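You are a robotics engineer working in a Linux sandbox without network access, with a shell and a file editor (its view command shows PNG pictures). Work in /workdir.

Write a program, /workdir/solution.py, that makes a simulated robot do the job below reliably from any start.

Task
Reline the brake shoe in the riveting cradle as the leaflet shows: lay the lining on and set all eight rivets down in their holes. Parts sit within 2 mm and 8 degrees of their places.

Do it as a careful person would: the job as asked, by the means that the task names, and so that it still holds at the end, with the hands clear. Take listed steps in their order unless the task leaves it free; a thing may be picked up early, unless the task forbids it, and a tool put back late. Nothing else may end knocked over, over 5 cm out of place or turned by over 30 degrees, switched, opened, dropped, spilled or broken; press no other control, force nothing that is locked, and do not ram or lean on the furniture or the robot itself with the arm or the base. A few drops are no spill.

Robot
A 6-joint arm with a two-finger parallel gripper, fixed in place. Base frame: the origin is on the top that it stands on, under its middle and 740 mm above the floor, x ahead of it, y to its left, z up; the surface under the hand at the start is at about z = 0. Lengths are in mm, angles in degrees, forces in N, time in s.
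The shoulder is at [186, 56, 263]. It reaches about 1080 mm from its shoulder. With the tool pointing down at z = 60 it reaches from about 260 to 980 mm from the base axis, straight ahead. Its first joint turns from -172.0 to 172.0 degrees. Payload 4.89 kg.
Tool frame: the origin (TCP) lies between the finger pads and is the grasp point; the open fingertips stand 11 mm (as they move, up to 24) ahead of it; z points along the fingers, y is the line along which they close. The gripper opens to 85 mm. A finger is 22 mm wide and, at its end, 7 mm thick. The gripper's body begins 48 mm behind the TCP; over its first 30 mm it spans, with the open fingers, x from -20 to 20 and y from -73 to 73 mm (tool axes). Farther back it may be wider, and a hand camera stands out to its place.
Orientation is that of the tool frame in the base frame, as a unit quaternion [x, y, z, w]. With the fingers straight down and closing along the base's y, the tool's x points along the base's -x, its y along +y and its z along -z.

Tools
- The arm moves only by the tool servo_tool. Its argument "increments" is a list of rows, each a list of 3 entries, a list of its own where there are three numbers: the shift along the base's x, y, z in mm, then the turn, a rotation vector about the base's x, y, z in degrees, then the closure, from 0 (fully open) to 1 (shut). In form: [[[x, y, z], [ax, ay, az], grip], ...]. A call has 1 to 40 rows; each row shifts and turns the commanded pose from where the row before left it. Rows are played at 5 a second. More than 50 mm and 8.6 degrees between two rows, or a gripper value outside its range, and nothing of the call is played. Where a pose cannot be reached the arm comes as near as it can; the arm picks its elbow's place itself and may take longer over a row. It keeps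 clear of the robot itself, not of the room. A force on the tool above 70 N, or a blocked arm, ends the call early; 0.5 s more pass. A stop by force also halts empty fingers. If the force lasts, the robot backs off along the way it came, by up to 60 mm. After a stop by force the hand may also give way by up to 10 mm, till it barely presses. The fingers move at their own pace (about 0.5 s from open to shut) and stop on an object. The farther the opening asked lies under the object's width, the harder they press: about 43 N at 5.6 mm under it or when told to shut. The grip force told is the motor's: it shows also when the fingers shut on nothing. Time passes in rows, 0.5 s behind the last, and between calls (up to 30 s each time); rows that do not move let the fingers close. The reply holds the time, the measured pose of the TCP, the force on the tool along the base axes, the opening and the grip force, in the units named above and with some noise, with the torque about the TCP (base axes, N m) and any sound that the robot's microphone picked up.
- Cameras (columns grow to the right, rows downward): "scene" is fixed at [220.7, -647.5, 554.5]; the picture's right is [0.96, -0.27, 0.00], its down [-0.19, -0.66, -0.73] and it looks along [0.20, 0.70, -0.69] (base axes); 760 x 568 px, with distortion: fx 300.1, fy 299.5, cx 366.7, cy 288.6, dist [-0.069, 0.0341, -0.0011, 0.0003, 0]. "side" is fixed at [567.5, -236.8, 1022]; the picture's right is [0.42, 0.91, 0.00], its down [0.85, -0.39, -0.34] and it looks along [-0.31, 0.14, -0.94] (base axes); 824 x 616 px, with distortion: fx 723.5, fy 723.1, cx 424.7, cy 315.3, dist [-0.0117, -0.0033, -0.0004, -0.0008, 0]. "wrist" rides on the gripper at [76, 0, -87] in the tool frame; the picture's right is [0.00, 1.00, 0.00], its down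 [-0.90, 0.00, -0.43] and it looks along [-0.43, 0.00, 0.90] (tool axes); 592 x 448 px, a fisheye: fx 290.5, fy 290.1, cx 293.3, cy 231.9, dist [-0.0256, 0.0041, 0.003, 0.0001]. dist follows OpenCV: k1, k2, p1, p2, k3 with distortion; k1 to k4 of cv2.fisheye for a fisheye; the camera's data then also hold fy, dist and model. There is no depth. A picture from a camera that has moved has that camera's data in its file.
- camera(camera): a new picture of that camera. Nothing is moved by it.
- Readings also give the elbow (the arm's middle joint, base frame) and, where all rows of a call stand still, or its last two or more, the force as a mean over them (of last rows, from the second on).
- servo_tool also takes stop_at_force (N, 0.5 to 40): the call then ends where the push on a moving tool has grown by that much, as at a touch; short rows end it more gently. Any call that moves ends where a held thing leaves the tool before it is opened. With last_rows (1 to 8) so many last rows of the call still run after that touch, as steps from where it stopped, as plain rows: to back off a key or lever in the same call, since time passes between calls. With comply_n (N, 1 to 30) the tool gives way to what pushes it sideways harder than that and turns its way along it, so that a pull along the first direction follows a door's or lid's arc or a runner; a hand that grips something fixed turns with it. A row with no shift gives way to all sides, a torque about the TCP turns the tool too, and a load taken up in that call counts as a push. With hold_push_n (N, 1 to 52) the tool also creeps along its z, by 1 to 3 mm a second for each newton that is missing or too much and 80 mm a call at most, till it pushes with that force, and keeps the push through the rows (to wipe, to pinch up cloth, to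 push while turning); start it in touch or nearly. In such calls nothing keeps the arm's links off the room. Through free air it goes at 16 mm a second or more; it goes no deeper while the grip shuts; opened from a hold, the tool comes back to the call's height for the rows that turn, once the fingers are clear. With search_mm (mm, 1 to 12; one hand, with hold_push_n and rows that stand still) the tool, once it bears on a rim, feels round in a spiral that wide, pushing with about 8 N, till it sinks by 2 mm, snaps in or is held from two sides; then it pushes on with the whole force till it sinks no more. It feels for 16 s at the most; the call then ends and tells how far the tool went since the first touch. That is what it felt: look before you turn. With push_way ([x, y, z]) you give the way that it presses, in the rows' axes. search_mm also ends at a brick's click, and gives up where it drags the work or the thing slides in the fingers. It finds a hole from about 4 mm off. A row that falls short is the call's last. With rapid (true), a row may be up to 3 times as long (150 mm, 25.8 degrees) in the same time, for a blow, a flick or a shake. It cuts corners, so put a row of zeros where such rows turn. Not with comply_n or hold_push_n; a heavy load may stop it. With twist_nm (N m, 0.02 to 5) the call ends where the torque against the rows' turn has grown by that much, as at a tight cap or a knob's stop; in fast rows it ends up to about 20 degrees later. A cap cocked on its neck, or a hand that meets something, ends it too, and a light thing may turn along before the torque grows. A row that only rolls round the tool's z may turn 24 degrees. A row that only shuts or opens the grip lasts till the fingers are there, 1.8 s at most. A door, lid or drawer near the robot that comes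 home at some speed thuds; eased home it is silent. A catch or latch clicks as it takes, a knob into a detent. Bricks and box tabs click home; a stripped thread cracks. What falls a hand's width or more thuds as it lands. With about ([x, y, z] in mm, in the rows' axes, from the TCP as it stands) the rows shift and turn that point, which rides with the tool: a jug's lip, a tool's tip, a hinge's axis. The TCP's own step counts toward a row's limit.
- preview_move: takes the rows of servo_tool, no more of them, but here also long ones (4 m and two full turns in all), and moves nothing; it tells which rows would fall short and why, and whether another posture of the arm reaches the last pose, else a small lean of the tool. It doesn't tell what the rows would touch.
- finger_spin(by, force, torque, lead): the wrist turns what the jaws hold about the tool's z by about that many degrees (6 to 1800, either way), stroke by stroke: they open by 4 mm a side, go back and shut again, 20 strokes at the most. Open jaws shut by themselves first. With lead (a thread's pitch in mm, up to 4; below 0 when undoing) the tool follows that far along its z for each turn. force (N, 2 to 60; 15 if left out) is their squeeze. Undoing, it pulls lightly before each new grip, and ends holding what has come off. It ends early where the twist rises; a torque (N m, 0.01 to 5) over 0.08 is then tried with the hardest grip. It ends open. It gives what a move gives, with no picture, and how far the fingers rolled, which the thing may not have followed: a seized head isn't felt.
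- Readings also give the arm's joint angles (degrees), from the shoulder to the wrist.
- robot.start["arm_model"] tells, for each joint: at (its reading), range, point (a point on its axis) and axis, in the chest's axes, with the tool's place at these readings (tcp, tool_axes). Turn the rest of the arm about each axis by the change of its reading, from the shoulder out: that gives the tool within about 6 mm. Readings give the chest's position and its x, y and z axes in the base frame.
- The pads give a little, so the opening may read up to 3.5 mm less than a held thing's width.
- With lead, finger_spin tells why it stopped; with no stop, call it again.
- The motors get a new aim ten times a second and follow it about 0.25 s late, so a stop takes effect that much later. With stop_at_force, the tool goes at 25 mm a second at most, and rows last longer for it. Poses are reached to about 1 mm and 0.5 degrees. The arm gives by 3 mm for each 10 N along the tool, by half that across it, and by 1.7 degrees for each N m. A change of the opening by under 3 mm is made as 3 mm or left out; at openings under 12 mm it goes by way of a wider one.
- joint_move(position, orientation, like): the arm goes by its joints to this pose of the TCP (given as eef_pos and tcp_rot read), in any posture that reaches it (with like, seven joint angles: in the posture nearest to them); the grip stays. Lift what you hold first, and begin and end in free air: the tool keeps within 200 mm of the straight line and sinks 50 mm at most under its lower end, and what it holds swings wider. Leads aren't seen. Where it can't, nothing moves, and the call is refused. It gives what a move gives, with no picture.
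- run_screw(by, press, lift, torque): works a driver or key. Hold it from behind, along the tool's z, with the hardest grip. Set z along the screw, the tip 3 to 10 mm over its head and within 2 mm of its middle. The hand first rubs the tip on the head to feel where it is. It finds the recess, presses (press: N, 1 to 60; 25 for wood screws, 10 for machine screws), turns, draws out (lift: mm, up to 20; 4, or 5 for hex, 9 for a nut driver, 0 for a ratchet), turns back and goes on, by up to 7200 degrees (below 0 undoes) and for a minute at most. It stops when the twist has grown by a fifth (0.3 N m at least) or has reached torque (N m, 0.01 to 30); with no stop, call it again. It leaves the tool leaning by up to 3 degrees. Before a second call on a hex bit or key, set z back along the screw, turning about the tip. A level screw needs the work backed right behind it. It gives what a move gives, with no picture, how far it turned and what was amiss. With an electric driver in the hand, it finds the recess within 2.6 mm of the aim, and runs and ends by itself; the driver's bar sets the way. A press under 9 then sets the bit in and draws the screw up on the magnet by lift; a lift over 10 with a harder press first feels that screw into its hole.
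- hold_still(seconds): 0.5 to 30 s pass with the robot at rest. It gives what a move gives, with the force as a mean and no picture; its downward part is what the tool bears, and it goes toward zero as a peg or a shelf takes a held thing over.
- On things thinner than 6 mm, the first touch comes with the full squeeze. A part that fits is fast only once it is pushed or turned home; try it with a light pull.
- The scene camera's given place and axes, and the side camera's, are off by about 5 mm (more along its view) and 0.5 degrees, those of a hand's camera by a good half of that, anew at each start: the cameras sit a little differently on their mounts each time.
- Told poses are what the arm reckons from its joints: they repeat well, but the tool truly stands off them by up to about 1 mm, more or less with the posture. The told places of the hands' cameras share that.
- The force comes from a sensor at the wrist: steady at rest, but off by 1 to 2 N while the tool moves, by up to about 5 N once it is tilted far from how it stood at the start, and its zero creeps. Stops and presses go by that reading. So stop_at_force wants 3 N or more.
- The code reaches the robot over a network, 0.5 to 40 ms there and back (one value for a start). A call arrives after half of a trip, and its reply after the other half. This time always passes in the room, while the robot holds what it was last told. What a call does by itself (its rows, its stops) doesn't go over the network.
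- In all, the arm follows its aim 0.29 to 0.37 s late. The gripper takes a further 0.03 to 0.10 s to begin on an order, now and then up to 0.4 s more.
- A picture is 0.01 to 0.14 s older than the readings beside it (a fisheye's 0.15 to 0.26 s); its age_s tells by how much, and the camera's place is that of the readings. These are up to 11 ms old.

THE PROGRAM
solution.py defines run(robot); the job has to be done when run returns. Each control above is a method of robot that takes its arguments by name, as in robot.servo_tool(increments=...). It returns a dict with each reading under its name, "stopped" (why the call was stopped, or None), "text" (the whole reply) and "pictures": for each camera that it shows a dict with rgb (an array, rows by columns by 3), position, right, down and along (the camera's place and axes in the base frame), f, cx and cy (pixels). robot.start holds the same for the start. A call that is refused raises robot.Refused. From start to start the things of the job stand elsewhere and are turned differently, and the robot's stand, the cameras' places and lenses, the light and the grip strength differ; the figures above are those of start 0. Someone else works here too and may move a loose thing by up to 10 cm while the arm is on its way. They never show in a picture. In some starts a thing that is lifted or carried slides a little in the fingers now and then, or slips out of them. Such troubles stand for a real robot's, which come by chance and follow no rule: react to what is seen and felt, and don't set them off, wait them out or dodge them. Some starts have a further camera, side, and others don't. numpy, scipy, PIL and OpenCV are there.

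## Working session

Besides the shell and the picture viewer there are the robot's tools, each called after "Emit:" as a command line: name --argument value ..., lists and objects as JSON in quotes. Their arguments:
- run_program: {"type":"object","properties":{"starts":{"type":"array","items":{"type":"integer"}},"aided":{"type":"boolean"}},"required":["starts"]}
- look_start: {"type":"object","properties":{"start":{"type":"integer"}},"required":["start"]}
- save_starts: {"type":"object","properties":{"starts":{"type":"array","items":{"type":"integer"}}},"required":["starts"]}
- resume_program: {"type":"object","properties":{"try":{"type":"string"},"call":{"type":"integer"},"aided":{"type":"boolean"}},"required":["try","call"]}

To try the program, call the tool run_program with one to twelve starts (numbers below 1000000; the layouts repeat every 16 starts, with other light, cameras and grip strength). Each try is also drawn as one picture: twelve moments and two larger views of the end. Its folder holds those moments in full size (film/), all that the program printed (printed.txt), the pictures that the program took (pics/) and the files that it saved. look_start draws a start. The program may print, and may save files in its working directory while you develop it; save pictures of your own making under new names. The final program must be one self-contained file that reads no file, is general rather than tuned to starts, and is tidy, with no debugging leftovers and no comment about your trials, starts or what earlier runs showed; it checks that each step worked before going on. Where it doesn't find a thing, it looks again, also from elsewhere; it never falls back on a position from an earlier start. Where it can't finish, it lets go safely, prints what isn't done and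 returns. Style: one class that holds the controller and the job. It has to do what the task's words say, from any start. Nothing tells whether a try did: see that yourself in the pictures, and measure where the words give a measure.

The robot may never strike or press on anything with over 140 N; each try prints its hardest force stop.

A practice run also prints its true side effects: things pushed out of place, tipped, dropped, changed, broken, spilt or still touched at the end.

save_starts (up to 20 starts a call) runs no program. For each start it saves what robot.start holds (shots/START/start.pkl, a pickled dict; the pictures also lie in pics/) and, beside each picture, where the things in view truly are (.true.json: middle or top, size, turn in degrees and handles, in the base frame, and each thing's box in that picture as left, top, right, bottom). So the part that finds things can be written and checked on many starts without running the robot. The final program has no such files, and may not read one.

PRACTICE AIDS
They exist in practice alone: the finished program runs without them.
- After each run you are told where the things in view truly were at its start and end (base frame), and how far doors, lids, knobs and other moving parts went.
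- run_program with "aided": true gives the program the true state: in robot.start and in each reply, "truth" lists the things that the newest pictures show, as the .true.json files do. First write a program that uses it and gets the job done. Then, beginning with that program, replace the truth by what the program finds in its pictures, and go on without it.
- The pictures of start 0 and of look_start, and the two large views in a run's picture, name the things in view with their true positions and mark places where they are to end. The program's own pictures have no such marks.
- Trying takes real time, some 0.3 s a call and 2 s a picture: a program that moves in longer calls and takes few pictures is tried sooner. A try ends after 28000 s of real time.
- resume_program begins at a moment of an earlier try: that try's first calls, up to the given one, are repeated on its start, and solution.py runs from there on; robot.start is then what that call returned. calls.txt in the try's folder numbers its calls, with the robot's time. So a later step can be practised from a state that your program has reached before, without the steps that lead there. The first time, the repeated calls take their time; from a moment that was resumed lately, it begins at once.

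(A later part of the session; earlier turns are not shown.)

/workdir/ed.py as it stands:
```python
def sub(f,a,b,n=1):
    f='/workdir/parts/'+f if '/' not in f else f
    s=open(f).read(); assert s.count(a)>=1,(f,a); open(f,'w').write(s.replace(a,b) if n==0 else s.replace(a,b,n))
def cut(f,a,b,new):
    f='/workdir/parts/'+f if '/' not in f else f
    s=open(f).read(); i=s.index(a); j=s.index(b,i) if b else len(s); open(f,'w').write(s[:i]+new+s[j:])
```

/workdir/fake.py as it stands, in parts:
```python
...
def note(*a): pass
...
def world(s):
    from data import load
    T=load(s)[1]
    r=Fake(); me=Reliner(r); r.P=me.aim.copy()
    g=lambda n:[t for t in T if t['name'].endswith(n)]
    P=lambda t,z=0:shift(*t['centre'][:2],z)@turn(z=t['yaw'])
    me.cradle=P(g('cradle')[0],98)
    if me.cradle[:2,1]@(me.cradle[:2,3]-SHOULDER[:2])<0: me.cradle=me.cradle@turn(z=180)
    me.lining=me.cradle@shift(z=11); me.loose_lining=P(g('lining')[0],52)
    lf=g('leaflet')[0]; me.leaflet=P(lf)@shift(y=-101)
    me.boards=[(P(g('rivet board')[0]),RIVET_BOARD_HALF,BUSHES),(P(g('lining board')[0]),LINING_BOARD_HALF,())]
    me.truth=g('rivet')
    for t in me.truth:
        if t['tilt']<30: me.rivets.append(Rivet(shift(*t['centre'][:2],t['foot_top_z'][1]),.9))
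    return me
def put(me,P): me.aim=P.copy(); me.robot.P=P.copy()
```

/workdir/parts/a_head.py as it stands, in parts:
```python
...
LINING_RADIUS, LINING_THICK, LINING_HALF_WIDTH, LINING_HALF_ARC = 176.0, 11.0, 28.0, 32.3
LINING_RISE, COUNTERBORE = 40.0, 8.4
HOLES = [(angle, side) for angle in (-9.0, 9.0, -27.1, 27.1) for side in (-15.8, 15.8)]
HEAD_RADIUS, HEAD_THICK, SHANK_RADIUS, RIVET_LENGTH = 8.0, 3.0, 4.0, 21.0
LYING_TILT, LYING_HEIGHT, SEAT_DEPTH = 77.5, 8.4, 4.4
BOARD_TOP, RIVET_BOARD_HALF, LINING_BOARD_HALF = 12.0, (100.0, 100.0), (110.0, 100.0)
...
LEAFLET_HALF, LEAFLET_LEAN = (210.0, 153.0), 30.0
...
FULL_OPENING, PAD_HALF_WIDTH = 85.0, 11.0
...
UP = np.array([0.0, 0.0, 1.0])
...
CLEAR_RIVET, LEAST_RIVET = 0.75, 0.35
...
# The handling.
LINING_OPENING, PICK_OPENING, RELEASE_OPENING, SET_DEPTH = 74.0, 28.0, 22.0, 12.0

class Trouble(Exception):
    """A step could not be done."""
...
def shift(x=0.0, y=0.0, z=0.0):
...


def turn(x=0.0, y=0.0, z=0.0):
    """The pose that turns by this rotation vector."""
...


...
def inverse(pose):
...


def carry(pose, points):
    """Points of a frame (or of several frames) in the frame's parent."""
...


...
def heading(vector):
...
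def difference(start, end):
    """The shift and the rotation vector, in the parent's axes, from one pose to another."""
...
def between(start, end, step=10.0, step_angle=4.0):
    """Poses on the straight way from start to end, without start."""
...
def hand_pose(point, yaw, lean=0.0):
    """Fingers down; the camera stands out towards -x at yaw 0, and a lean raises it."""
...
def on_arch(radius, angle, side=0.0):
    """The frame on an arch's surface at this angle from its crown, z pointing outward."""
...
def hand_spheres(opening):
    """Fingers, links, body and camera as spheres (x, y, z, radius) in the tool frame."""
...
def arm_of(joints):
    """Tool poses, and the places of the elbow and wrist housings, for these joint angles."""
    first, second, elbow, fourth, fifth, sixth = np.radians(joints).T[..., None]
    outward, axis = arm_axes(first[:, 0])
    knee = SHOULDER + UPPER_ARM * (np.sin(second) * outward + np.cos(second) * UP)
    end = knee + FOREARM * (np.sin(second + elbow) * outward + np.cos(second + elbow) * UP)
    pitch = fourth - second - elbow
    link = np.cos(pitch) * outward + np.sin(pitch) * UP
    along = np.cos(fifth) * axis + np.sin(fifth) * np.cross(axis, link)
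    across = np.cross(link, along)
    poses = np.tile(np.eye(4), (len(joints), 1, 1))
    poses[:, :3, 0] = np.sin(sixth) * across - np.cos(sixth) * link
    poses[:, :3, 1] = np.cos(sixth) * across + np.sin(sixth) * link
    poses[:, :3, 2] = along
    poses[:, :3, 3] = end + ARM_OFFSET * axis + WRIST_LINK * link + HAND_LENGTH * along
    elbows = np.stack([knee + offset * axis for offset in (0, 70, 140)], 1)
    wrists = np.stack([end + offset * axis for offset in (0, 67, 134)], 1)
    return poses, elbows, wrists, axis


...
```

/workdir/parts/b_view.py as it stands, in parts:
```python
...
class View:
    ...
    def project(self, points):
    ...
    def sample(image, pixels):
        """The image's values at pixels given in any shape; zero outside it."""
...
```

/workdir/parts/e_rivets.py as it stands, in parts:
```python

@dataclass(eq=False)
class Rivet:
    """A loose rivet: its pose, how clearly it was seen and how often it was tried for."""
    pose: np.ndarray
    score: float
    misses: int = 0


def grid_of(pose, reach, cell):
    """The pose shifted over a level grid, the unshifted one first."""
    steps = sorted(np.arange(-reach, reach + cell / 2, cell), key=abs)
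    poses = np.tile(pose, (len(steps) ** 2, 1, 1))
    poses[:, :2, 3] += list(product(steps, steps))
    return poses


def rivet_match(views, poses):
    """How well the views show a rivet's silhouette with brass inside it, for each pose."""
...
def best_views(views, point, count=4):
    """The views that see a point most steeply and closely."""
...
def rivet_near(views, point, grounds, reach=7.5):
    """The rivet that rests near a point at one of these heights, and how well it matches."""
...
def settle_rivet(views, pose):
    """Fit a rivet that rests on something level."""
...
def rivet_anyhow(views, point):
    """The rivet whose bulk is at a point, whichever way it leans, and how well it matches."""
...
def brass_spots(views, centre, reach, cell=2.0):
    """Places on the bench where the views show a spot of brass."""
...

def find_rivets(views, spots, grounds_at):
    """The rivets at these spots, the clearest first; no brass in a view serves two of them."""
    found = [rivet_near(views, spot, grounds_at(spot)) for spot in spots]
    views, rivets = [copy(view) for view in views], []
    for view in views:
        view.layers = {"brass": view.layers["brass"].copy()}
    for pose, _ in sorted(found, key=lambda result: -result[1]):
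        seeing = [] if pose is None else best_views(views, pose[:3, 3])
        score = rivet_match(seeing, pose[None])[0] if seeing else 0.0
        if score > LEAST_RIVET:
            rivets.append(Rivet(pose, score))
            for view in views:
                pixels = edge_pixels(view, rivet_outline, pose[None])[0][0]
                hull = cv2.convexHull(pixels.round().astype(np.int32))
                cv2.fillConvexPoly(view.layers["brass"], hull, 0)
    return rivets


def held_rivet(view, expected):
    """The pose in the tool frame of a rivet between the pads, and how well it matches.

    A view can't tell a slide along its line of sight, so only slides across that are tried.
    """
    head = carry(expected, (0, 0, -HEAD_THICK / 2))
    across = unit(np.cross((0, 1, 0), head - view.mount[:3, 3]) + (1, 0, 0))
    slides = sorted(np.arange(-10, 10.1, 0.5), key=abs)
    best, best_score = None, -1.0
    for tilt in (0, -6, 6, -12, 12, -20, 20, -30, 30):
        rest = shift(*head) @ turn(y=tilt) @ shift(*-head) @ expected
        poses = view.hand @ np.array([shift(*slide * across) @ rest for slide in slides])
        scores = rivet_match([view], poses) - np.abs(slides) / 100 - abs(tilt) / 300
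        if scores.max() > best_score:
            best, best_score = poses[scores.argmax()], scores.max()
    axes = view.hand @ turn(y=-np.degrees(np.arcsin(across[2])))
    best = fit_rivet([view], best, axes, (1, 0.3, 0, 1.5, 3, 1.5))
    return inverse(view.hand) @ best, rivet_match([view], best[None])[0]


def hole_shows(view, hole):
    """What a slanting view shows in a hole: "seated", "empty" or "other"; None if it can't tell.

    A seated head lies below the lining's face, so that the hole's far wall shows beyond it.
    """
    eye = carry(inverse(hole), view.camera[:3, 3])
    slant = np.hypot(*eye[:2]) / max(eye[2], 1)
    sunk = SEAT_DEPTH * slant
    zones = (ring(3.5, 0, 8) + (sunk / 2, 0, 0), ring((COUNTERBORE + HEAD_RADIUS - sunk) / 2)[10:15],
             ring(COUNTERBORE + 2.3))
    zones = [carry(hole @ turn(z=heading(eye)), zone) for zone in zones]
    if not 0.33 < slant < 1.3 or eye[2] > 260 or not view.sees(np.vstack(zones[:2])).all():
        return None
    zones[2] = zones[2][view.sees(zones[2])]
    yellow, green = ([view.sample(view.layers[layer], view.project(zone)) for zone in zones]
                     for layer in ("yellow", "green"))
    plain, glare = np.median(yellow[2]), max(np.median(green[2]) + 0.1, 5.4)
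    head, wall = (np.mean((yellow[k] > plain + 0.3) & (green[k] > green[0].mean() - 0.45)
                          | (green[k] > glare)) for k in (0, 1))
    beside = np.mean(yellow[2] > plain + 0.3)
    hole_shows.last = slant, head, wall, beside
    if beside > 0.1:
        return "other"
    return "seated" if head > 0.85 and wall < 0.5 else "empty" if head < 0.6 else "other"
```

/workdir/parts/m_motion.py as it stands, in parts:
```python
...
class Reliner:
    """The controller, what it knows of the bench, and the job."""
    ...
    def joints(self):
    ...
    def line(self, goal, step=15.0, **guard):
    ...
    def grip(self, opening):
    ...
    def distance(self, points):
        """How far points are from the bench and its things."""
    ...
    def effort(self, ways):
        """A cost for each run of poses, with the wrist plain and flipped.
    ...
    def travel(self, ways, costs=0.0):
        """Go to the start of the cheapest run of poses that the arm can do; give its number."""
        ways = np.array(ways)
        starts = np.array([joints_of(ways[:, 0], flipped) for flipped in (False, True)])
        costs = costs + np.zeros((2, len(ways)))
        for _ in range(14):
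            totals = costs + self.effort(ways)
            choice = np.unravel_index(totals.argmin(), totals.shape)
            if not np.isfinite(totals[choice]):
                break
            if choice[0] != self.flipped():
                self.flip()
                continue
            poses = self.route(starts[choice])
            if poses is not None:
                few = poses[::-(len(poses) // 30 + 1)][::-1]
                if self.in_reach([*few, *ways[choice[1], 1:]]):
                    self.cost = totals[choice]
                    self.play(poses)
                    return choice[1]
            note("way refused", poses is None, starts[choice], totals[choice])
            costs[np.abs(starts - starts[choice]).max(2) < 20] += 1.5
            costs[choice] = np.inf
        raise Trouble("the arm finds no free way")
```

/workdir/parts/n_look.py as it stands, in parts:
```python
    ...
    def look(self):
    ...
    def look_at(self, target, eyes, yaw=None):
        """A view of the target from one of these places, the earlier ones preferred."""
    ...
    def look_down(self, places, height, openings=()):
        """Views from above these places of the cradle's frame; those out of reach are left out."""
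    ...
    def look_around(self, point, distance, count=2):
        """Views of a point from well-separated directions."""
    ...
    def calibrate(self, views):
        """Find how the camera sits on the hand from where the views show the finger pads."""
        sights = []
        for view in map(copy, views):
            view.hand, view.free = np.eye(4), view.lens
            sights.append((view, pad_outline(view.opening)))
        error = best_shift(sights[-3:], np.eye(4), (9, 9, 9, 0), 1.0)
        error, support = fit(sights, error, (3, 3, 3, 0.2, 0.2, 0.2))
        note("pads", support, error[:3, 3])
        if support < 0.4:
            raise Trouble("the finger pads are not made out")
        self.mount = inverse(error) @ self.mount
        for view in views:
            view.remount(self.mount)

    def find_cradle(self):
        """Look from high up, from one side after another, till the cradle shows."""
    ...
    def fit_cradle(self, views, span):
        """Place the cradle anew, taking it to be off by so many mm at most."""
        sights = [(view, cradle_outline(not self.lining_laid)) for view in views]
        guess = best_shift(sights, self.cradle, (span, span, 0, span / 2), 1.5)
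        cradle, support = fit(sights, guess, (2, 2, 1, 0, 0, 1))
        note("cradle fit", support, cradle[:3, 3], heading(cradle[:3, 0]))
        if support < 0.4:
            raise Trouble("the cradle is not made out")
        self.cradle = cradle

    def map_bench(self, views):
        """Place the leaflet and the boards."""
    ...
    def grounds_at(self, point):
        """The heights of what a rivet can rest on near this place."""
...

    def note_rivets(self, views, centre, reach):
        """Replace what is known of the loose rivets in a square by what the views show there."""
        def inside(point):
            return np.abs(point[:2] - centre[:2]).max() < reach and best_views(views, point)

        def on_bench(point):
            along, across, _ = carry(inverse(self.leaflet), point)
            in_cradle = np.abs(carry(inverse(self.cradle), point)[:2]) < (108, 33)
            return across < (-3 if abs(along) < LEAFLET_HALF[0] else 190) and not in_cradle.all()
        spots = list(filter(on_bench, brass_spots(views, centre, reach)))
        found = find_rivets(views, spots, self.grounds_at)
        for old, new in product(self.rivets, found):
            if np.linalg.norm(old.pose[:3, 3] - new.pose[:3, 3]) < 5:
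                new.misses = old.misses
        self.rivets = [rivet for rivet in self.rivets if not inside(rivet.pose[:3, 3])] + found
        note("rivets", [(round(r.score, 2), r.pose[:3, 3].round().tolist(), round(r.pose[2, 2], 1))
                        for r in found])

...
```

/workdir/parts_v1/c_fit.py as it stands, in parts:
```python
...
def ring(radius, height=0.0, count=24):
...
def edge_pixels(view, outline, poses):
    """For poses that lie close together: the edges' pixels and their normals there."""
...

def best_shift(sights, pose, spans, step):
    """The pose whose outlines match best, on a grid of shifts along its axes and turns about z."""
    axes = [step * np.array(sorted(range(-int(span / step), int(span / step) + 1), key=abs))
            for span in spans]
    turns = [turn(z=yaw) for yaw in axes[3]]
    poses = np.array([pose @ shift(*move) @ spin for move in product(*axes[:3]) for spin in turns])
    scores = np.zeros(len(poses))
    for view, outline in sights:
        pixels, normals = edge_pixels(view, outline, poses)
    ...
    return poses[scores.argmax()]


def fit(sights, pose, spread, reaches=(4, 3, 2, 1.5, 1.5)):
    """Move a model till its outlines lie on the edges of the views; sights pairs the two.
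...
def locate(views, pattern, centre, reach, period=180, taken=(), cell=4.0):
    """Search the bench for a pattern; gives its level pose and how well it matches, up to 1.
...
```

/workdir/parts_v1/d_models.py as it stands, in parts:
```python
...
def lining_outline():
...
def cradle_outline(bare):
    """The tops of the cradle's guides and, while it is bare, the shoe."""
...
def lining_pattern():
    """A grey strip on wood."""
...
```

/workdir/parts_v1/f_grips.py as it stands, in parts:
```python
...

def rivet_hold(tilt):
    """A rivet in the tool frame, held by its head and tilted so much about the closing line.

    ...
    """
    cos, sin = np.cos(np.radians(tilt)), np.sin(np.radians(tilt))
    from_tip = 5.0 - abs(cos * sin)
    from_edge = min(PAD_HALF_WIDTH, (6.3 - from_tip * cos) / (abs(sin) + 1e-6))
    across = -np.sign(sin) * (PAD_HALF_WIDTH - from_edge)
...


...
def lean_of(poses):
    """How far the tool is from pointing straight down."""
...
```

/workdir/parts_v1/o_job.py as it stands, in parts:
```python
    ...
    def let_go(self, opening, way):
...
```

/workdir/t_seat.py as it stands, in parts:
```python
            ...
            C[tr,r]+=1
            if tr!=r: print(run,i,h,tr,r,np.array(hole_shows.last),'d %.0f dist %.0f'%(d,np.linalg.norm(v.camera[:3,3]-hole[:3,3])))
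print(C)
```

View /workdir/v/a.png

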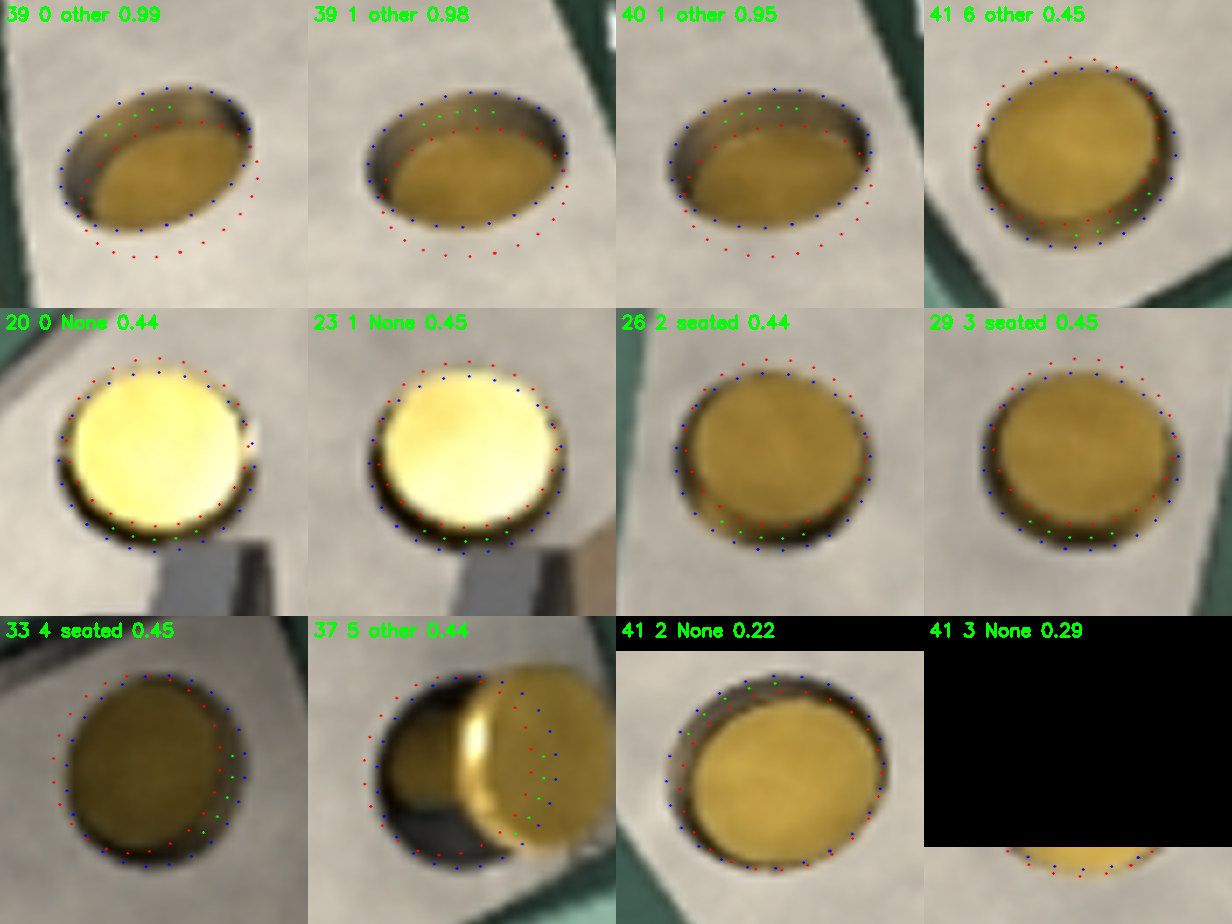

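```bash
cd /workdir && python3 - <<'EOF'
from ed import *
cut('e_rivets.py','    sunk = SEAT_DEPTH * slant',None,'''    if not 0.33 < slant < 1.2 or np.linalg.norm(eye) > 280:
        return None
    sunk, far = np.array([SEAT_DEPTH * slant, 0, 0]), slice(8, 17)
    zones = (ring(3.5, 0, 8) + sunk / 2, ring(HEAD_RADIUS - 2)[far] + sunk,
             ring(HEAD_RADIUS + 0.1)[far] + sunk / 2, ring(COUNTERBORE + 2.3))
    pixels = [view.project(carry(hole @ turn(z=heading(eye)), zone)) for zone in zones]
    shown = [view.sample(view.free, zone) > 0.5 for zone in pixels]
    if np.mean(np.concatenate(shown[:3])) < 0.85 or shown[3].mean() < 0.5:
        return None
    colour = np.dstack([view.layers["yellow"], view.layers["green"]])
    middle, edge, wall, around = (view.sample(colour, zone[ok]) for zone, ok in zip(
        pixels, (shown[0], shown[1] & shown[2], shown[1] & shown[2], shown[3])))
    plain = np.median(around, 0)
    head = np.mean((middle[:, 0] > plain[0] + 0.3) | (middle[:, 1] > max(plain[1] + 0.1, 5.4)))
    sunken = np.mean((wall < edge - 0.17).any(1))
    beside = np.mean(around[:, 0] > plain[0] + 0.3)
    hole_shows.last = slant, head, sunken, beside
    if beside > 0.1:
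        return "other"
    return "seated" if head > 0.85 and sunken > 0.5 else "empty" if head < 0.6 else "other"
''')
EOF
sed -i 's/if tr!=r: print/if tr!=r and (tr!="empty" or d>45) or (tr=="seated" and hole_shows.last[2]<.8): print/' t_seat.py; python3 t_seat.py 012_start16
```

```text
Counter({('empty', 'empty'): 65, ('seated', 'seated'): 24, ('empty', 'other'): 10, ('other', 'other'): 1})
```

```bash
cd /workdir && python3 - <<'EOF'
from ed import *
cut('c_fit.py','def best_shift','    scores = np.zeros(len(poses))','''def best_nudge(sights, pose, spans, step):
    """The pose whose outlines match best, on a grid of shifts along and turns about its axes."""
    axes = [step * np.array(sorted(range(-int(span / step), int(span / step) + 1), key=abs))
            for span in spans]
    turns = [turn(*spin) for spin in product(*axes[3:])]
    poses = np.array([pose @ shift(*move) @ spin for move in product(*axes[:3]) for spin in turns])
''')
sub('n_look.py','best_shift(sights[-3:], np.eye(4), (9, 9, 9, 0), 1.0)','best_nudge(sights[-3:], np.eye(4), (9, 9, 9, 0, 0, 0), 1.0)')
sub('n_look.py','best_shift(sights, self.cradle, (span, span, 0, span / 2), 1.5)','best_nudge(sights, self.cradle, (span, span, 0, 0, 0, span / 2), 1.5)')
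cut('e_rivets.py','@dataclass','def grid_of','''@dataclass(eq=False)
class Rivet:
    """A loose rivet: its pose, how clearly it was seen, and the hand's poses that missed it."""
    pose: np.ndarray
    score: float
    sure: bool = False
    misses: tuple = ()


''')
cut('e_rivets.py','def find_rivets','def held_rivet','''def brass_bulks(views, centre, reach, cell=2.5):
    """Points in the room at which at least two of the views show brass."""
    steps = np.arange(-reach, reach, cell)
    grid = np.stack(np.meshgrid(centre[0] + steps, centre[1] + steps, np.arange(0, 135, cell)), -1)
    brass = []
    for view in views:
        pixels = view.project(grid)
        brass.append(view.sample(view.layers["brass"], pixels) * view.sample(view.free, pixels))
    brass = np.sort(brass, 0)
    bulk = ndimage.gaussian_filter((brass[-2] + brass[-3:].min(0)) / 2, 3 / cell)
    peaks = (bulk > 0.3) & (bulk == ndimage.maximum_filter(bulk, int(14 / cell)))
    return grid[peaks][np.argsort(-bulk[peaks])]


def without_rivet(views, pose):
    """Copies of the views in which the brass of this rivet is wiped out."""
    views = [copy(view) for view in views]
    for view in views:
        view.layers = {"brass": view.layers["brass"].copy()}
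        hull = cv2.convexHull(edge_pixels(view, rivet_outline, pose[None])[0][0].astype(np.int32))
        cv2.fillConvexPoly(view.layers["brass"], hull, 0)
        cv2.polylines(view.layers["brass"], [hull], True, 0, 3)
    return views


def sift_rivets(views, found):
    """The true ones of these (pose, score), the clearest first; no brass serves two of them."""
    rivets = []
    for pose, _ in sorted(found, key=lambda result: -result[1]):
        seeing = [] if pose is None else best_views(views, pose[:3, 3])
        score = rivet_match(seeing, pose[None])[0] if seeing else 0.0
        if score > LEAST_RIVET:
            rivets.append(Rivet(pose, score))
            views = without_rivet(views, pose)
    return rivets


''')
sub('f_grips.py','from_tip = 5.0','from_tip = 4.5')
sub('f_grips.py','(6.3 - from_tip','(5.6 - from_tip')
sub('f_grips.py','def rivet_hold','''@dataclass
class Held:
    """A part in the hand: its pose in the tool frame and its width between the pads."""
    pose: np.ndarray
    width: float

    def spheres(self):
        if self.width < 2 * LINING_HALF_WIDTH:
            return np.array([[*carry(self.pose, (0, 0, -17)), 6]])
        return np.array([[*carry(self.pose @ on_arch(LINING_RADIUS, angle, side), (0, 0, -6)), 10]
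                         for angle in range(-30, 31, 6) for side in (-20, 20)])


def rivet_hold''')
cut('n_look.py','    def note_rivets',None,'''    def note_rivets(self, views, centre, reach, close):
        """Replace what is known of the loose rivets in a square by what the views show there.

        Close views also show rivets that lean on something or lie on the cradle.
        """
        def inside(point):
            return np.abs(point[:2] - centre[:2]).max() < reach and best_views(views, point)

        def on_bench(point):
            along, across, _ = carry(inverse(self.leaflet), point)
            in_cradle = np.abs(carry(inverse(self.cradle), point)[:2]) < (108, 33)
            return across < (-3 if abs(along) < LEAFLET_HALF[0] else 190) and not in_cradle.all()

        for index in np.flatnonzero(self.seated):
            views = without_rivet(views, self.hole(index) @ shift(z=-2))
        found = [rivet_near(views, spot, self.grounds_at(spot))
                 for spot in filter(on_bench, brass_spots(views, centre, reach))]
        if close and len(views) > 1:
            rest = views
            for rivet in sift_rivets(views, found):
                rest = without_rivet(rest, rivet.pose) if rivet.score > 0.6 else rest
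            points = [point for point in brass_bulks(rest, centre, reach)
                      if -3 < self.distance(point[None])[0] < 22 and len(best_views(rest, point)) > 1]
            found += [rivet_anyhow(best_views(rest, point), point) for point in points[:3]]
        found = sift_rivets(views, found)
        for new in found:
            new.sure = close or new.score > 0.6 and new.pose[2, 2] > 0.9
            for old in self.rivets:
                if np.linalg.norm(old.pose[:3, 3] - new.pose[:3, 3]) < 5:
                    new.misses = old.misses
        self.rivets = [rivet for rivet in self.rivets if not inside(rivet.pose[:3, 3])] + found
        note("rivets", [(round(r.score, 2), r.pose[:3, 3].round().astype(int).tolist(),
                         round(r.pose[2, 2], 1)) for r in found])

    def survey_rivets(self):
        """Search the bench for loose rivets; each further search looks from other places."""
        self.opening = FULL_OPENING
        near, far = ((-85, 10), (20, -110), (-130, 60))[self.surveys % 3]
        alongs = np.array([-290, -150, -30, 90, 200, 300, 400]) - 35 * (self.surveys % 3)
        self.surveys += 1
        views = self.look_down(list(zip(alongs, cycle((near, far)))), 290)
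        if len(views) < 3:
            raise Trouble("the bench cannot be looked over")
        self.map_bench(views)
        self.note_rivets(views, self.cradle[:3, 3], 540, False)

    def search_near(self, point):
        """Look closely round a place, and note the rivets that are loose or seated there."""
        along, across, _ = np.abs(carry(inverse(self.cradle), point))
        on_cradle = along < 115 and across < 45
        self.opening = FULL_OPENING
        views = self.look_around(np.r_[point[:2], 90 if on_cradle else 15], 210, 3)
        if along < 200 and across < 130:
            for index in range(len(HOLES)):
                self.seated[index] = self.hole_verdict(index, views, self.seated[index])
        self.note_rivets(views, point, 130, True)
''')
open('parts/o_job.py','w').write('''
    # ------------------------------------------------------------ handling

    def take(self, grasp, held, run_up):
        """Go down round a part, shut the fingers on it and lift it."""
        self.line(grasp @ shift(z=-run_up))
        if self.line(grasp, 4, stop_at_force=8):
            raise Trouble("the fingers met something on the way to a part")
        opening = self.opening
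        if abs(self.grip(0.0) - held.width) > 3:
            self.grip(opening)
            raise Trouble("the part is not between the fingers")
        self.held = held
        self.line(shift(z=35) @ self.aim, 8)

    def feel_in(self, goal, axis, slack, offsets):
        """Push the held part down an axis to the goal; where it catches, try a little aside.

        The offsets are drawn one at a time, when the hand stands where the part caught.
        """
        for offset in offsets:
            aim = shift(*offset) @ goal
            height = (self.aim[:3, 3] - goal[:3, 3]) @ axis
            poses = [shift(*axis * 3) @ self.aim] if np.any(offset) else []
            poses += list(between(shift(*axis * (height + 3 * len(poses))) @ aim, aim, 2.5))
            if len(poses) and np.any(offset):
                poses.insert(1, shift(*axis * (height + 3)) @ aim)
            self.play(poses, stop_at_force=10)
            left = (self.pose()[:3, 3] - goal[:3, 3]) @ axis
            note("push", np.array(offset), "left", left, self.reading["force"])
            if left < slack:
                return
        self.line(shift(*axis * 20) @ self.aim, 8)
        raise Trouble("a part does not go into its place")

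    def put_aside(self):
        """Put the held part down where the lining lay at first."""
        if self.held.width > 2 * HEAD_RADIUS:
            places, opening = [self.depot, self.depot @ turn(z=180)], LINING_OPENING
        else:
            rests = shift(z=RIVET_LENGTH), shift(z=LYING_HEIGHT) @ turn(y=LYING_TILT)
            places = [self.depot @ shift(along, 0, -LINING_RISE) @ turn(z=yaw) @ rest @ turn(z=spin)
                      for along in (0, 45, -45) for yaw in range(0, 360, 30)
                      for rest in rests for spin in (0, 180)]
            opening = PICK_OPENING
        goals = np.array(places) @ inverse(self.held.pose)
        room = self.room(goals, hand_spheres(opening))
        ways = np.stack([shift(z=40) @ goals, goals], 1)
        goal = goals[self.travel(ways, np.where(room > 0.5, 0.0, np.inf))]
        self.line(shift(z=8) @ goal)
        self.line(shift(z=-2) @ goal, 2, stop_at_force=5)
        self.doubts.append(carry(goal, self.held.pose[:3, 3]))
        self.let_go(opening, UP)

    # ------------------------------------------------------------ the lining

    def fit_lining(self, views, guess, spans):
        """The lining's pose near a guess, or None if the views don't show it there."""
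        sights = [(view, lining_outline()) for view in views]
        lining, support = fit(sights, best_nudge(sights, guess, spans, 2.0), (3, 3, 3, 2, 3, 3))
        note("lining", support, lining[:3, 3])
        return lining if support > 0.5 else None

    def find_lining(self, views=()):
        """Find the lining in these views or, failing that, in new ones from above."""
        for places in ((), ((-270, 0), (0, -40), (270, 0)), ((-400, -90), (-150, 40), (150, -90))):
            views = self.look_down(places, 330) if places else views
            if not views:
                continue
            guess = locate(views, lining_pattern(), self.cradle[:3, 3], 480)[0]
            guess = guess @ shift(z=LINING_RISE + BOARD_TOP / 2)
            self.lining = self.fit_lining(best_views(views, guess[:3, 3], 2) or views, guess,
                                          (10, 8, 12, 0, 0, 2))
            if self.lining is not None:
                return
        raise Trouble("the lining is not found")

    @staticmethod
    def lining_ways(place, held, rise):
        """For each end leading: the hand's poses above and at a place of the held lining."""
        poses = [place @ turn(z=spin) @ inverse(held) for spin in (0, 180)]
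        return np.array([[shift(z=rise) @ pose, pose] for pose in poses])

    def bed(self):
        return self.cradle @ shift(z=LINING_THICK)

    def pick_lining(self):
        """Take the lining by its crown, after a last look from above it."""
        self.opening = LINING_OPENING
        holds, ways, costs = [], [], []
        for held in map(lining_hold, (0, 8, -8)):
            holds += [held] * 2
            ways += list(self.lining_ways(self.lining, held, 75))
            costs += [self.effort(self.lining_ways(self.bed(), held, 35)).min(1)] * 2
        choice = self.travel(ways, np.array(costs).T)
        held = holds[choice]
        lining = self.fit_lining([self.look()], ways[choice][1] @ held, (6, 6, 6, 0, 0, 2))
        self.lining = None
        if lining is None:
            raise Trouble("the lining is no longer where it was")
        self.depot = lining if self.depot is None else self.depot
        self.take(lining @ inverse(held), Held(held, 2 * LINING_HALF_WIDTH), 30)

    def lay_lining(self):
        """Lower the lining between the cradle's guides till the shoe bears it."""
        choice = self.travel(self.lining_ways(self.bed(), self.held.pose, 35))
        view = self.look()
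        lining = self.fit_lining([view], view.hand @ self.held.pose, (14, 0, 8, 0, 14, 0))
        if lining is None:
            self.put_aside()
            raise Trouble("the lining is not made out in the hand")
        note("in hand", *difference(self.held.pose, inverse(view.hand) @ lining))
        self.held.pose = inverse(view.hand) @ lining
        goal = self.lining_ways(self.bed(), self.held.pose, 0)[choice][1]
        self.line(shift(z=22) @ goal)
        self.feel_in(shift(z=-4) @ goal, UP, 6.5, PECKS[:5] @ self.cradle[:3, :2].T)
        self.let_go(LINING_OPENING, UP)

    def check_lining(self):
        """Make sure that the lining lies on the shoe, by the cradle's guides; give the views."""
        self.opening = FULL_OPENING
        views = [self.look_at(self.cradle[:3, 3], [carry(self.cradle, (along, 40, 190))])
                 for along in (-50, 50)]
        self.cradle = fit([(view, cradle_outline(False)) for view in views], self.cradle,
                          (1, 1, 0.5, 0, 0, 0.5))[0]
        self.lining = self.fit_lining(views, self.bed(), (10, 8, 12, 0, 0, 2))
        self.lining_laid = False
        if self.lining is not None:
            move, spin = difference(self.bed(), self.lining)
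            note("lining off", move, spin)
            self.lining_laid = np.linalg.norm(move) < 2 and np.linalg.norm(spin) < 2
        if not self.lining_laid:
            raise Trouble("the lining does not lie on the shoe")
        return views

    def place_lining(self):
        if not self.held:
            self.doubts = []
            if self.lining is None:
                self.find_lining()
            self.pick_lining()
        self.lay_lining()
        self.check_lining()

    # ------------------------------------------------------------ the rivets

    def hole(self, index):
        return self.lining @ on_arch(LINING_RADIUS, *HOLES[index])

    def lining_in(self, view):
        """Where a view shows the laid lining, which has a little play in its guides."""
        lining, support = fit([(view, lining_outline())], self.lining, (1, 1, 1, 0.2, 0.2, 0.2))
        return lining if support > 0.4 else self.lining

    def hole_verdict(self, index, views, default=None):
        """Whether most of the views that can tell show a seated rivet in a hole."""
        place = on_arch(LINING_RADIUS, *HOLES[index])
        shown = [hole_shows(view, self.lining_in(view) @ place) for view in views]
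        shown = [state == "seated" for state in shown if state]
        return bool(np.mean(shown) >= 0.5) if shown else default

    def setting_ways(self, index, held):
        """For each turn about a hole: the hand's poses before and in it, and what depth costs."""
        hole = self.hole(index)
        goals = np.array([hole @ turn(z=spin) @ shift(z=RIVET_LENGTH - SET_DEPTH) @ inverse(held)
                          for spin in range(0, 360, 15)])
        lacking = np.clip(1.0 - self.room(goals, hand_spheres(RELEASE_OPENING)) , 0, None)
        for _ in range(2):
            goals[:, :3, 3] += lacking[:, None] * hole[:3, 2]
            lacking = np.clip(1.0 - self.room(goals, hand_spheres(RELEASE_OPENING)), 0, None)
        short = carry(inverse(hole) @ goals @ held, np.zeros((1, 3)))[:, 0, 2] - RIVET_LENGTH + SET_DEPTH
        ways = np.stack([shift(*hole[:3, 2] * (SET_DEPTH + 12)) @ goals, goals], 1)
        return ways, np.where((short < 4.5) & (lacking < 0.5), short ** 2, np.inf)

    def picking_ways(self, rivet, held):
        """For each turn about a rivet: the hand's poses before, at and after the grasp; costs."""
        axis = rivet.pose[:3, 2]
        level = turn(z=heading(axis)) @ turn(y=np.degrees(np.arccos(np.clip(axis[2], -1, 1))))
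        grasps = np.array([shift(*rivet.pose[:3, 3]) @ level @ turn(z=spin) @ inverse(held)
                           for spin in range(0, 360, 10)])
        ways = np.stack([grasps @ shift(z=-55), grasps, shift(z=35) @ grasps], 1)
        passing = np.stack([grasps, grasps @ shift(z=-12), grasps @ shift(z=-30)], 1)
        room = self.room(passing, hand_spheres(PICK_OPENING)).min(1)
        costs = np.maximum(7 - room, 0) ** 2 / 3
        for miss in rivet.misses:
            costs += 4 * (grasps[:, :3, 0] @ miss[:3, 0] > 0.6)
        return ways, np.where((room > 0.5) & (lean_of(grasps) < 45), costs, np.inf)

    def choose_rivet(self, index):
        """The rivet to take next. One on the cradle is in the way; one that lies suits an outer hole."""
        def trouble(rivet):
            upright = rivet.pose[2, 2]
            return (len(rivet.misses) + max(0.65 - rivet.score, 0) * 5 + (upright < -0.7)
                    + (upright < 0.7) * (1.5 if index < 4 else -0.2) - 2 * (rivet.pose[2, 3] > 50)
                    + np.linalg.norm(rivet.pose[:2, 3] - self.aim[:2, 3]) / 5000)

        while not self.rivets or not (rivet := min(self.rivets, key=trouble)).sure:
            if self.rivets:
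                self.rivets.remove(rivet)
                self.search_near(rivet.pose[:3, 3])
            elif self.surveys < 7:
                self.survey_rivets()
            else:
                raise Trouble("no further rivet is found")
        return rivet

    def pick_rivet(self, rivet, index):
        """Take a rivet by its head so that it can be set in this hole."""
        self.opening = PICK_OPENING
        tilt = np.degrees(np.arccos(np.clip(rivet.pose[2, 2], -1, 1)))
        tilts = (0, 10, -10, 20, -20, 30) if tilt < 25 else tilt + np.array([-30, -20, -10, -4, 0, 6])
        holds, ways, costs = [], [], []
        self.rivets.remove(rivet)
        for held in map(rivet_hold, tilts):
            picks, pick_costs = self.picking_ways(rivet, held)
            sets, set_costs = self.setting_ways(index, held)
            setting = (self.effort(sets) + set_costs).min(1)
            holds += [held] * len(picks)
            ways += list(picks)
            costs.append(pick_costs + np.minimum(setting, min(setting.min() + 10, 40))[:, None])
        self.rivets.append(rivet)
        rivet.misses += (np.zeros((4, 4)),)
        choice = self.travel(ways, np.hstack(costs))
        rivet.misses = (*rivet.misses[:-1], self.aim)
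        held, view = holds[choice], self.look()
        expected = ways[choice][1] @ held
        pose = settle_rivet([view], expected)
        match, moved = rivet_match([view], pose[None])[0], difference(expected, pose)
        note("pick", expected[:3, 3], "match", match, *moved, "cost", self.cost,
             "lean", lean_of(ways[choice][1]), "hold", tilts[choice // 36], self.joints())
        self.doubts.append(expected[:3, 3])
        if match < 0.4 or np.linalg.norm(moved[0]) > 4:
            raise Trouble("a rivet is not as it was seen")
        self.take(pose @ inverse(held), Held(held, 2 * HEAD_RADIUS), 16)
        self.doubts.pop()
        self.rivets.remove(rivet)

    def set_rivet(self, index):
        """Put the held rivet's shank into a hole as far as the fingers allow; let it drop home."""
        for _ in range(2):
            ways, costs = self.setting_ways(index, self.held.pose)
            try:
                choice = self.travel(ways, costs)
            except Trouble:
                if self.held:
                    self.put_aside()
                raise
            view = self.look()
            seen, match = held_rivet(view, self.held.pose)
            move, spin = difference(self.held.pose, seen)
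            note("held", match, move, spin, "cost", self.cost, "lean", lean_of(ways[choice][1]), self.joints())
            note_truth(view, self.held.pose, seen)
            if match < 0.25:
                self.put_aside()
                raise Trouble("the rivet is not made out in the hand")
            target, self.held.pose = ways[choice][1] @ self.held.pose, seen
            if np.linalg.norm(move) < 1.5 and np.linalg.norm(spin) < 6:
                break
        lining = self.lining_in(view)
        hole = lining @ on_arch(LINING_RADIUS, *HOLES[index])
        goal = lining @ inverse(self.lining) @ target @ inverse(seen)
        axis, side = hole[:3, 2], goal[:3, 1]
        depth = -carry(inverse(hole) @ goal @ seen, (0, 0, -RIVET_LENGTH))[2]
        note("set", index, "depth", depth, "lining", lining[:3, 3] - self.lining[:3, 3])
        self.line(shift(*axis * (depth - 1)) @ goal, 6)
        self.feel_in(goal, axis, max(depth - 12.5, 1.2), PECKS @ [np.cross(side, axis), side])
        self.let_go(RELEASE_OPENING, axis)

    def check_rivet(self, index, views):
        """Make sure that a rivet's head is down on its seat, by these views or by further ones."""
        hole = self.hole(index)
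        seated = self.hole_verdict(index, views)
        note("seat", index, seated, getattr(hole_shows, "last", 0))
        if not seated:
            eyes = [carry(hole @ turn(z=spin) @ turn(y=28), (0, 0, 185)) for spin in range(0, 360, 45)]
            eyes.sort(key=lambda eye: np.linalg.norm(eye - carry(self.aim, self.mount[:3, 3])))
            self.opening = 50.0
            seated = self.hole_verdict(index, [self.look_at(hole[:3, 3], eyes[1:])])
            note("seat again", index, seated, hole_shows.last)
        self.seated[index] = bool(seated)
        if not seated:
            self.doubts.append(hole[:3, 3])
            raise Trouble("a rivet is not down in its hole")

    def place_rivet(self, index):
        if not self.held:
            while self.doubts:
                self.search_near(self.doubts.pop())
            if self.seated[index]:
                return
            self.pick_rivet(self.choose_rivet(index), index)
        self.set_rivet(index)
        self.check_rivet(index, [self.look()])

    # ------------------------------------------------------------ the whole job

    def get_bearings(self):
        """Find the cradle, the camera's place on the hand, the other things and the lining."""
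        self.line(shift(z=max(385 - self.aim[2, 3], 0)) @ self.aim, 40)
        views = self.find_cradle()
        views += self.look_down(((270, -20), (0, -20), (-250, -20)), 400, (60, 35, 20))
        self.calibrate(views)
        self.fit_cradle(best_views(views, self.cradle[:3, 3], 3), 12)
        self.map_bench(views)
        self.opening = FULL_OPENING
        self.find_lining(views)
        self.fit_cradle(self.look_down([(0, -20)], 290), 3)

    def place_rivets(self):
        """Set the rivets that are lacking, the inner ones first, and look the whole over."""
        for index in range(len(HOLES)):
            self.persist(partial(self.place_rivet, index), 10)
        views = self.check_lining()
        for index in range(len(HOLES)):
            self.check_rivet(index, views)

    def persist(self, step, tries):
        """Do a step; after trouble, draw the hand back and try again."""
        for left in range(tries - 1, -1, -1):
            try:
                return step()
            except Trouble:
                with suppress(Trouble):
                    self.opening = self.opening if self.held else max(self.opening, PICK_OPENING)
                    if self.room(self.aim[None], self.bulk())[0] < 15:
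                        self.line(self.aim @ shift(z=-30), 8)
                if not left:
                    raise

    def clear_off(self):
        """Put down whatever is held, and take the hand away from the work."""
        with suppress(Trouble):
            if self.held:
                self.put_aside()
        with suppress(Trouble):
            if self.held:
                self.line(shift(z=-self.aim[2, 3]) @ self.aim, 5, stop_at_force=5)
                self.let_go(FULL_OPENING, UP)
        with suppress(Trouble):
            if self.room(self.aim[None], self.bulk())[0] < 60 and self.leaflet is not None:
                self.look_down([(0, -20)], 330)

    def run(self):
        try:
            self.persist(self.get_bearings, 3)
            self.persist(self.place_lining, 8)
            self.persist(self.place_rivets, 2)
        except Trouble as trouble:
            print(f"Stopped: {trouble}.")
        self.clear_off()
        if not self.lining_laid:
            print("Not done: the lining is not on the shoe.")
        if not all(self.seated):
            print(f"Not done: {self.seated.count(False)} of the eight rivets are not set.")


def run(robot):
    Reliner(robot).run()
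''')
sub('a_head.py','74.0, 28.0, 22.0, 12.0','''74.0, 28.0, 22.0, 15.0
PECKS = 1.7 * np.array([(0, 0), (1, 0), (-1, 0), (0, 1), (0, -1), (1, 1), (-1, -1), (1, -1), (-1, 1)])''')
EOF
cat >> debug_tail.py <<'EOF'
def note_truth(view,expected,seen):
    T=_VIEWS[-1][4]
    if T:
        t=min([t for t in T if t['name'].endswith('rivet')],key=lambda t:np.linalg.norm(np.array(t['centre'])-view.hand[:3,3]))
        c=carry(inverse(view.hand),t['centre']); note('   true slide',c-carry(expected,(0,0,-10.5)),'err',carry(seen,(0,0,-10.5))-c)
EOF
echo 'def note_truth(*a): pass' >> fake.py; ./build.sh
cat > t4.py <<'EOF'
from fake import *
import sys,time
class V:
    def __init__(s,h): s.hand=h
for s in map(int,sys.argv[1:]):
    me=world(s); me.reading['joint angles']=[0,0,0,0,0,90,0]
    r=me.robot; old=r.servo_tool
    put(me,hand_pose((400,0,300),0))
    state=dict(f=False)
    me.flipped=lambda: state['f']
    def play(poses,rest=1,**k): me.aim=poses[-1]; state['n']=state.get('n',0)+len(poses); me.reading['opening']=max(me.opening,16); return False
    me.play=play
    fl=me.flip
    def flip(): fl(); state['f']=not state['f']; state['fl']=state.get('fl',0)+1
    me.flip=flip
    for t in me.truth:
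        if t['tilt']>=30: me.rivets.append(Rivet(shift(*t['centre'][:2],t['foot_top_z'][0])@turn(z=t['yaw']+0)@shift(10,0,LYING_HEIGHT)@turn(y=LYING_TILT),.9))
    for q in me.rivets: q.sure=True
    import __main__ as M
    me.look=lambda: V(me.aim)
    import fake
    fake.settle_rivet=lambda v,p:p; fake.rivet_match=lambda v,p:[1.]
    out=[]; t0=time.time()
    fake.note=lambda *a: out.append(f"({a[1][0]:.0f},{a[1][1]:.0f}) c{a[7]:.0f} h{a[11]:.0f}{'F' if state['f'] else ''}") if a[0]=='pick' else out.append('R') if a[0]=='way refused' else None
    for i in range(8):
        try:
            me.held=None; q=me.choose_rivet(i); me.pick_rivet(q,i)
            w,c=me.setting_ways(i,me.held.pose); k=me.travel(w,c); out.append(f"> d{15-c[k]**.5:.1f} L{lean_of(w[k][1]):.0f}{'F' if state['f'] else ''} |")
        except Trouble as e: out.append(f'TROUBLE {e} {q.pose[:3,3]}|')
    print(s,' '.join(out),'rows',state['n'],'flips',state.get('fl',0),'cpu %.0f'%(time.time()-t0))
EOF
python3 t4.py 16 17 18 19 20 21 22 23 24 25 26 43 28 29 30
```

```text
1642 solution.py
16 (225,-30) c21 h10F > d13.1 L15F | (396,-188) c4 h0F > d14.2 L9F | (281,-229) c5 h0F > d14.2 L9F | (348,-305) c3 h0F > d14.2 L9F | (348,-351) c9 h0F > d14.2 L27F | (167,-301) c10 h0F > d14.2 L27F | (252,-377) c14 h20F > d13.1 L9F | (427,-420) c10 h20F > d13.1 L7F | rows 371 flips 1 cpu 3
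17 (419,35) c10 h10 > d12.9 L10 | (209,-93) c16 h-10F > d13.1 L3F | (226,-244) c5 h0F > d14.2 L9F | (185,-226) c7 h0F > d14.2 L9F | (330,-275) c9 h0F > d14.2 L27F | (375,-288) c9 h0F > d14.2 L27F | (337,-320) c12 h0F > d14.2 L27F | (260,-400) c9 h0F > d14.2 L27F | rows 346 flips 1 cpu 3
18 (419,-26) c10 h10 > d12.9 L10 | (212,-173) c12 h20 > d13.1 L13 | (393,-188) c5 h0 > d14.2 L9 | (328,-327) c4 h0 > d14.2 L9 | (332,-373) c13 h20 > d13.1 L14 | (169,-348) c11 h0 > d14.2 L27 | (238,-395) c11 h0 > d14.1 L27 | (259,-469) c13 h0 > d14.2 L27 | rows 304 flips 0 cpu 3
19 (392,155) c10 h10 > d13.1 L13 | TROUBLE there is no room to turn the wrist over [224. -53.  21.]| (409,-174) c11 h10 > d12.9 L10 | (332,-218) c4 h0 > d14.2 L9 | TROUBLE the arm finds no free way [ 246.2 -125.3    2.4]| (332,-264) c9 h0 > d14.2 L27 | (168,-317) c13 h0 > d14.2 L27 | (252,-345) c11 h0 > d14.2 L27 | rows 213 flips 0 cpu 2
20 (342,-212) c10 h10 > d12.9 L10 | (190,-222) c11 h10 > d13.1 L3 | (340,-258) c11 h-10 > d12.9 L10 | (399,-258) c4 h0 > d14.2 L9 | TROUBLE the arm finds no free way [ 423.9 -348.6    1.4]| (183,-297) c10 h0 > d14.2 L27 | (263,-330) c12 h0 > d14.2 L27 | (292,-378) c7 h0 > d14.2 L27 | rows 277 flips 0 cpu 2
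21 (403,-9) c10 h10 > d12.9 L10 | (212,-205) c12 h10 > d13.1 L3 | (286,-293) c4 h0 > d14.2 L9 | (320,-312) c4 h0 > d14.2 L9 | TROUBLE the arm finds no free way [ 241.7 -436.7    2.4]| (320,-358) c10 h0 > d14.2 L27 | (179,-419) c12 h0 > d14.1 L27 | (347,-442) c13 h0 > d14.2 L27 | rows 235 flips 0 cpu 2
22 (404,-158) c10 h10 > d12.9 L10 | (224,-109) c13 h0F > d14.2 L9F | (304,-230) c9 h0F > d14.2 L9F | (210,-212) c5 h0F > d14.2 L9F | (320,-312) c8 h0F > d14.2 L27F | (320,-358) c9 h0F > d14.2 L27F | (303,-430) c14 h20F > d13.1 L9F | (406,-443) c11 h20F > d13.1 L7F | rows 365 flips 1 cpu 3
23 (394,-18) c10 h10 > d12.9 L7 | (272,-127) c14 h20 > d13.1 L12 | (320,-212) c11 h-10 > d12.9 L7 | (217,-216) c8 h-10 > d13.1 L3 | (320,-258) c9 h0 > d14.2 L27 | (400,-289) c9 h0 > d14.2 L27 | (192,-290) c13 h0 > d14.2 L27 | (225,-319) c8 h0 > d14.2 L27 | rows 326 flips 0 cpu 3
24 (391,-229) c14 h10 > d13.1 L13 | (341,-240) c7 h0 > d14.2 L9 | (320,-312) c5 h0 > d14.2 L9 | (320,-358) c4 h0 > d14.2 L9 | TROUBLE the arm finds no free way [ 202.  -414.     2.4]| (299,-466) c10 h0 > d14.2 L27 | (239,-457) c12 h0 > d14.1 L27 | (192,-454) c9 h0 > d14.2 L27 | rows 277 flips 0 cpu 3
25 (211,-89) c18 h10F > d13.1 L15F | (215,-199) c6 h0F > d14.2 L9F | (379,-256) c4 h0F > d14.2 L9F | (313,-319) c3 h0F > d14.2 L9F | TROUBLE the arm finds no free way [ 201.7 -381.5    1.4]| (402,-333) c9 h0F > d14.2 L27F | (321,-364) c14 h10F > d13.1 L19F | (296,-412) c10 h20F > d13.1 L9F | rows 293 flips 1 cpu 3
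26 (412,-146) c10 h10 > d12.9 L10 | (232,-179) c13 h0F > d14.2 L9F | (304,-232) c9 h0F > d14.2 L9F | (340,-317) c3 h0F > d14.2 L9F | (342,-363) c9 h0F > d14.2 L27F | (180,-394) c10 h0F > d14.2 L27F | (373,-444) c18 h30F > d13.1 L3F | (202,-478) c10 h20F > d13.1 L7F | rows 367 flips 1 cpu 3
43 (474,14) c10 h10 > d13.1 L5 | (195,109) c21 h10F > d13.1 L13F | (505,111) c5 h0F > d14.2 L9F | (433,-72) c3 h0F > d14.2 L9F | (508,-16) c9 h0F > d14.2 L27F | (460,-124) c13 h-10F > d13.1 L17F | (532,-102) c13 h0F > d14.2 L27F | (576,-66) c15 h0F > d14.2 L27F | rows 365 flips 1 cpu 3
28 (429,-300) c10 h10 > d13.1 L13 | (265,-277) c7 h0 > d14.2 L9 | (198,-278) c5 h0 > d14.2 L9 | (353,-326) c4 h0 > d14.2 L9 | (391,-350) c13 h20 > d13.1 L14 | (179,-344) c11 h0 > d14.2 L27 | (354,-372) c11 h0 > d14.1 L27 | (197,-477) c9 h0 > d14.2 L27 | rows 328 flips 0 cpu 3
29 (399,-71) c10 h10 > d12.9 L7 | (213,-33) c16 h-10F > d13.1 L3F | (225,-106) c7 h0F > d14.2 L9F | (320,-212) c3 h0F > d14.2 L9F | (233,-239) c9 h0F > d14.2 L27F | (320,-258) c9 h0F > d14.2 L27F | (189,-294) c13 h0F > d14.2 L27F | (357,-378) c7 h0F > d14.2 L27F | rows 387 flips 1 cpu 3
30 (399,-30) c10 h10 > d12.9 L7 | (227,-44) c18 h10F > d13.1 L15F | (266,-126) c11 h0F > d14.2 L9F | (254,-217) c4 h0F > d14.2 L9F | (331,-224) c9 h0F > d14.2 L27F | (324,-270) c9 h0F > d14.2 L27F | (360,-274) c12 h0F > d14.2 L27F | (213,-327) c7 h0F > d14.2 L27F | rows 384 flips 1 cpu 3
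```

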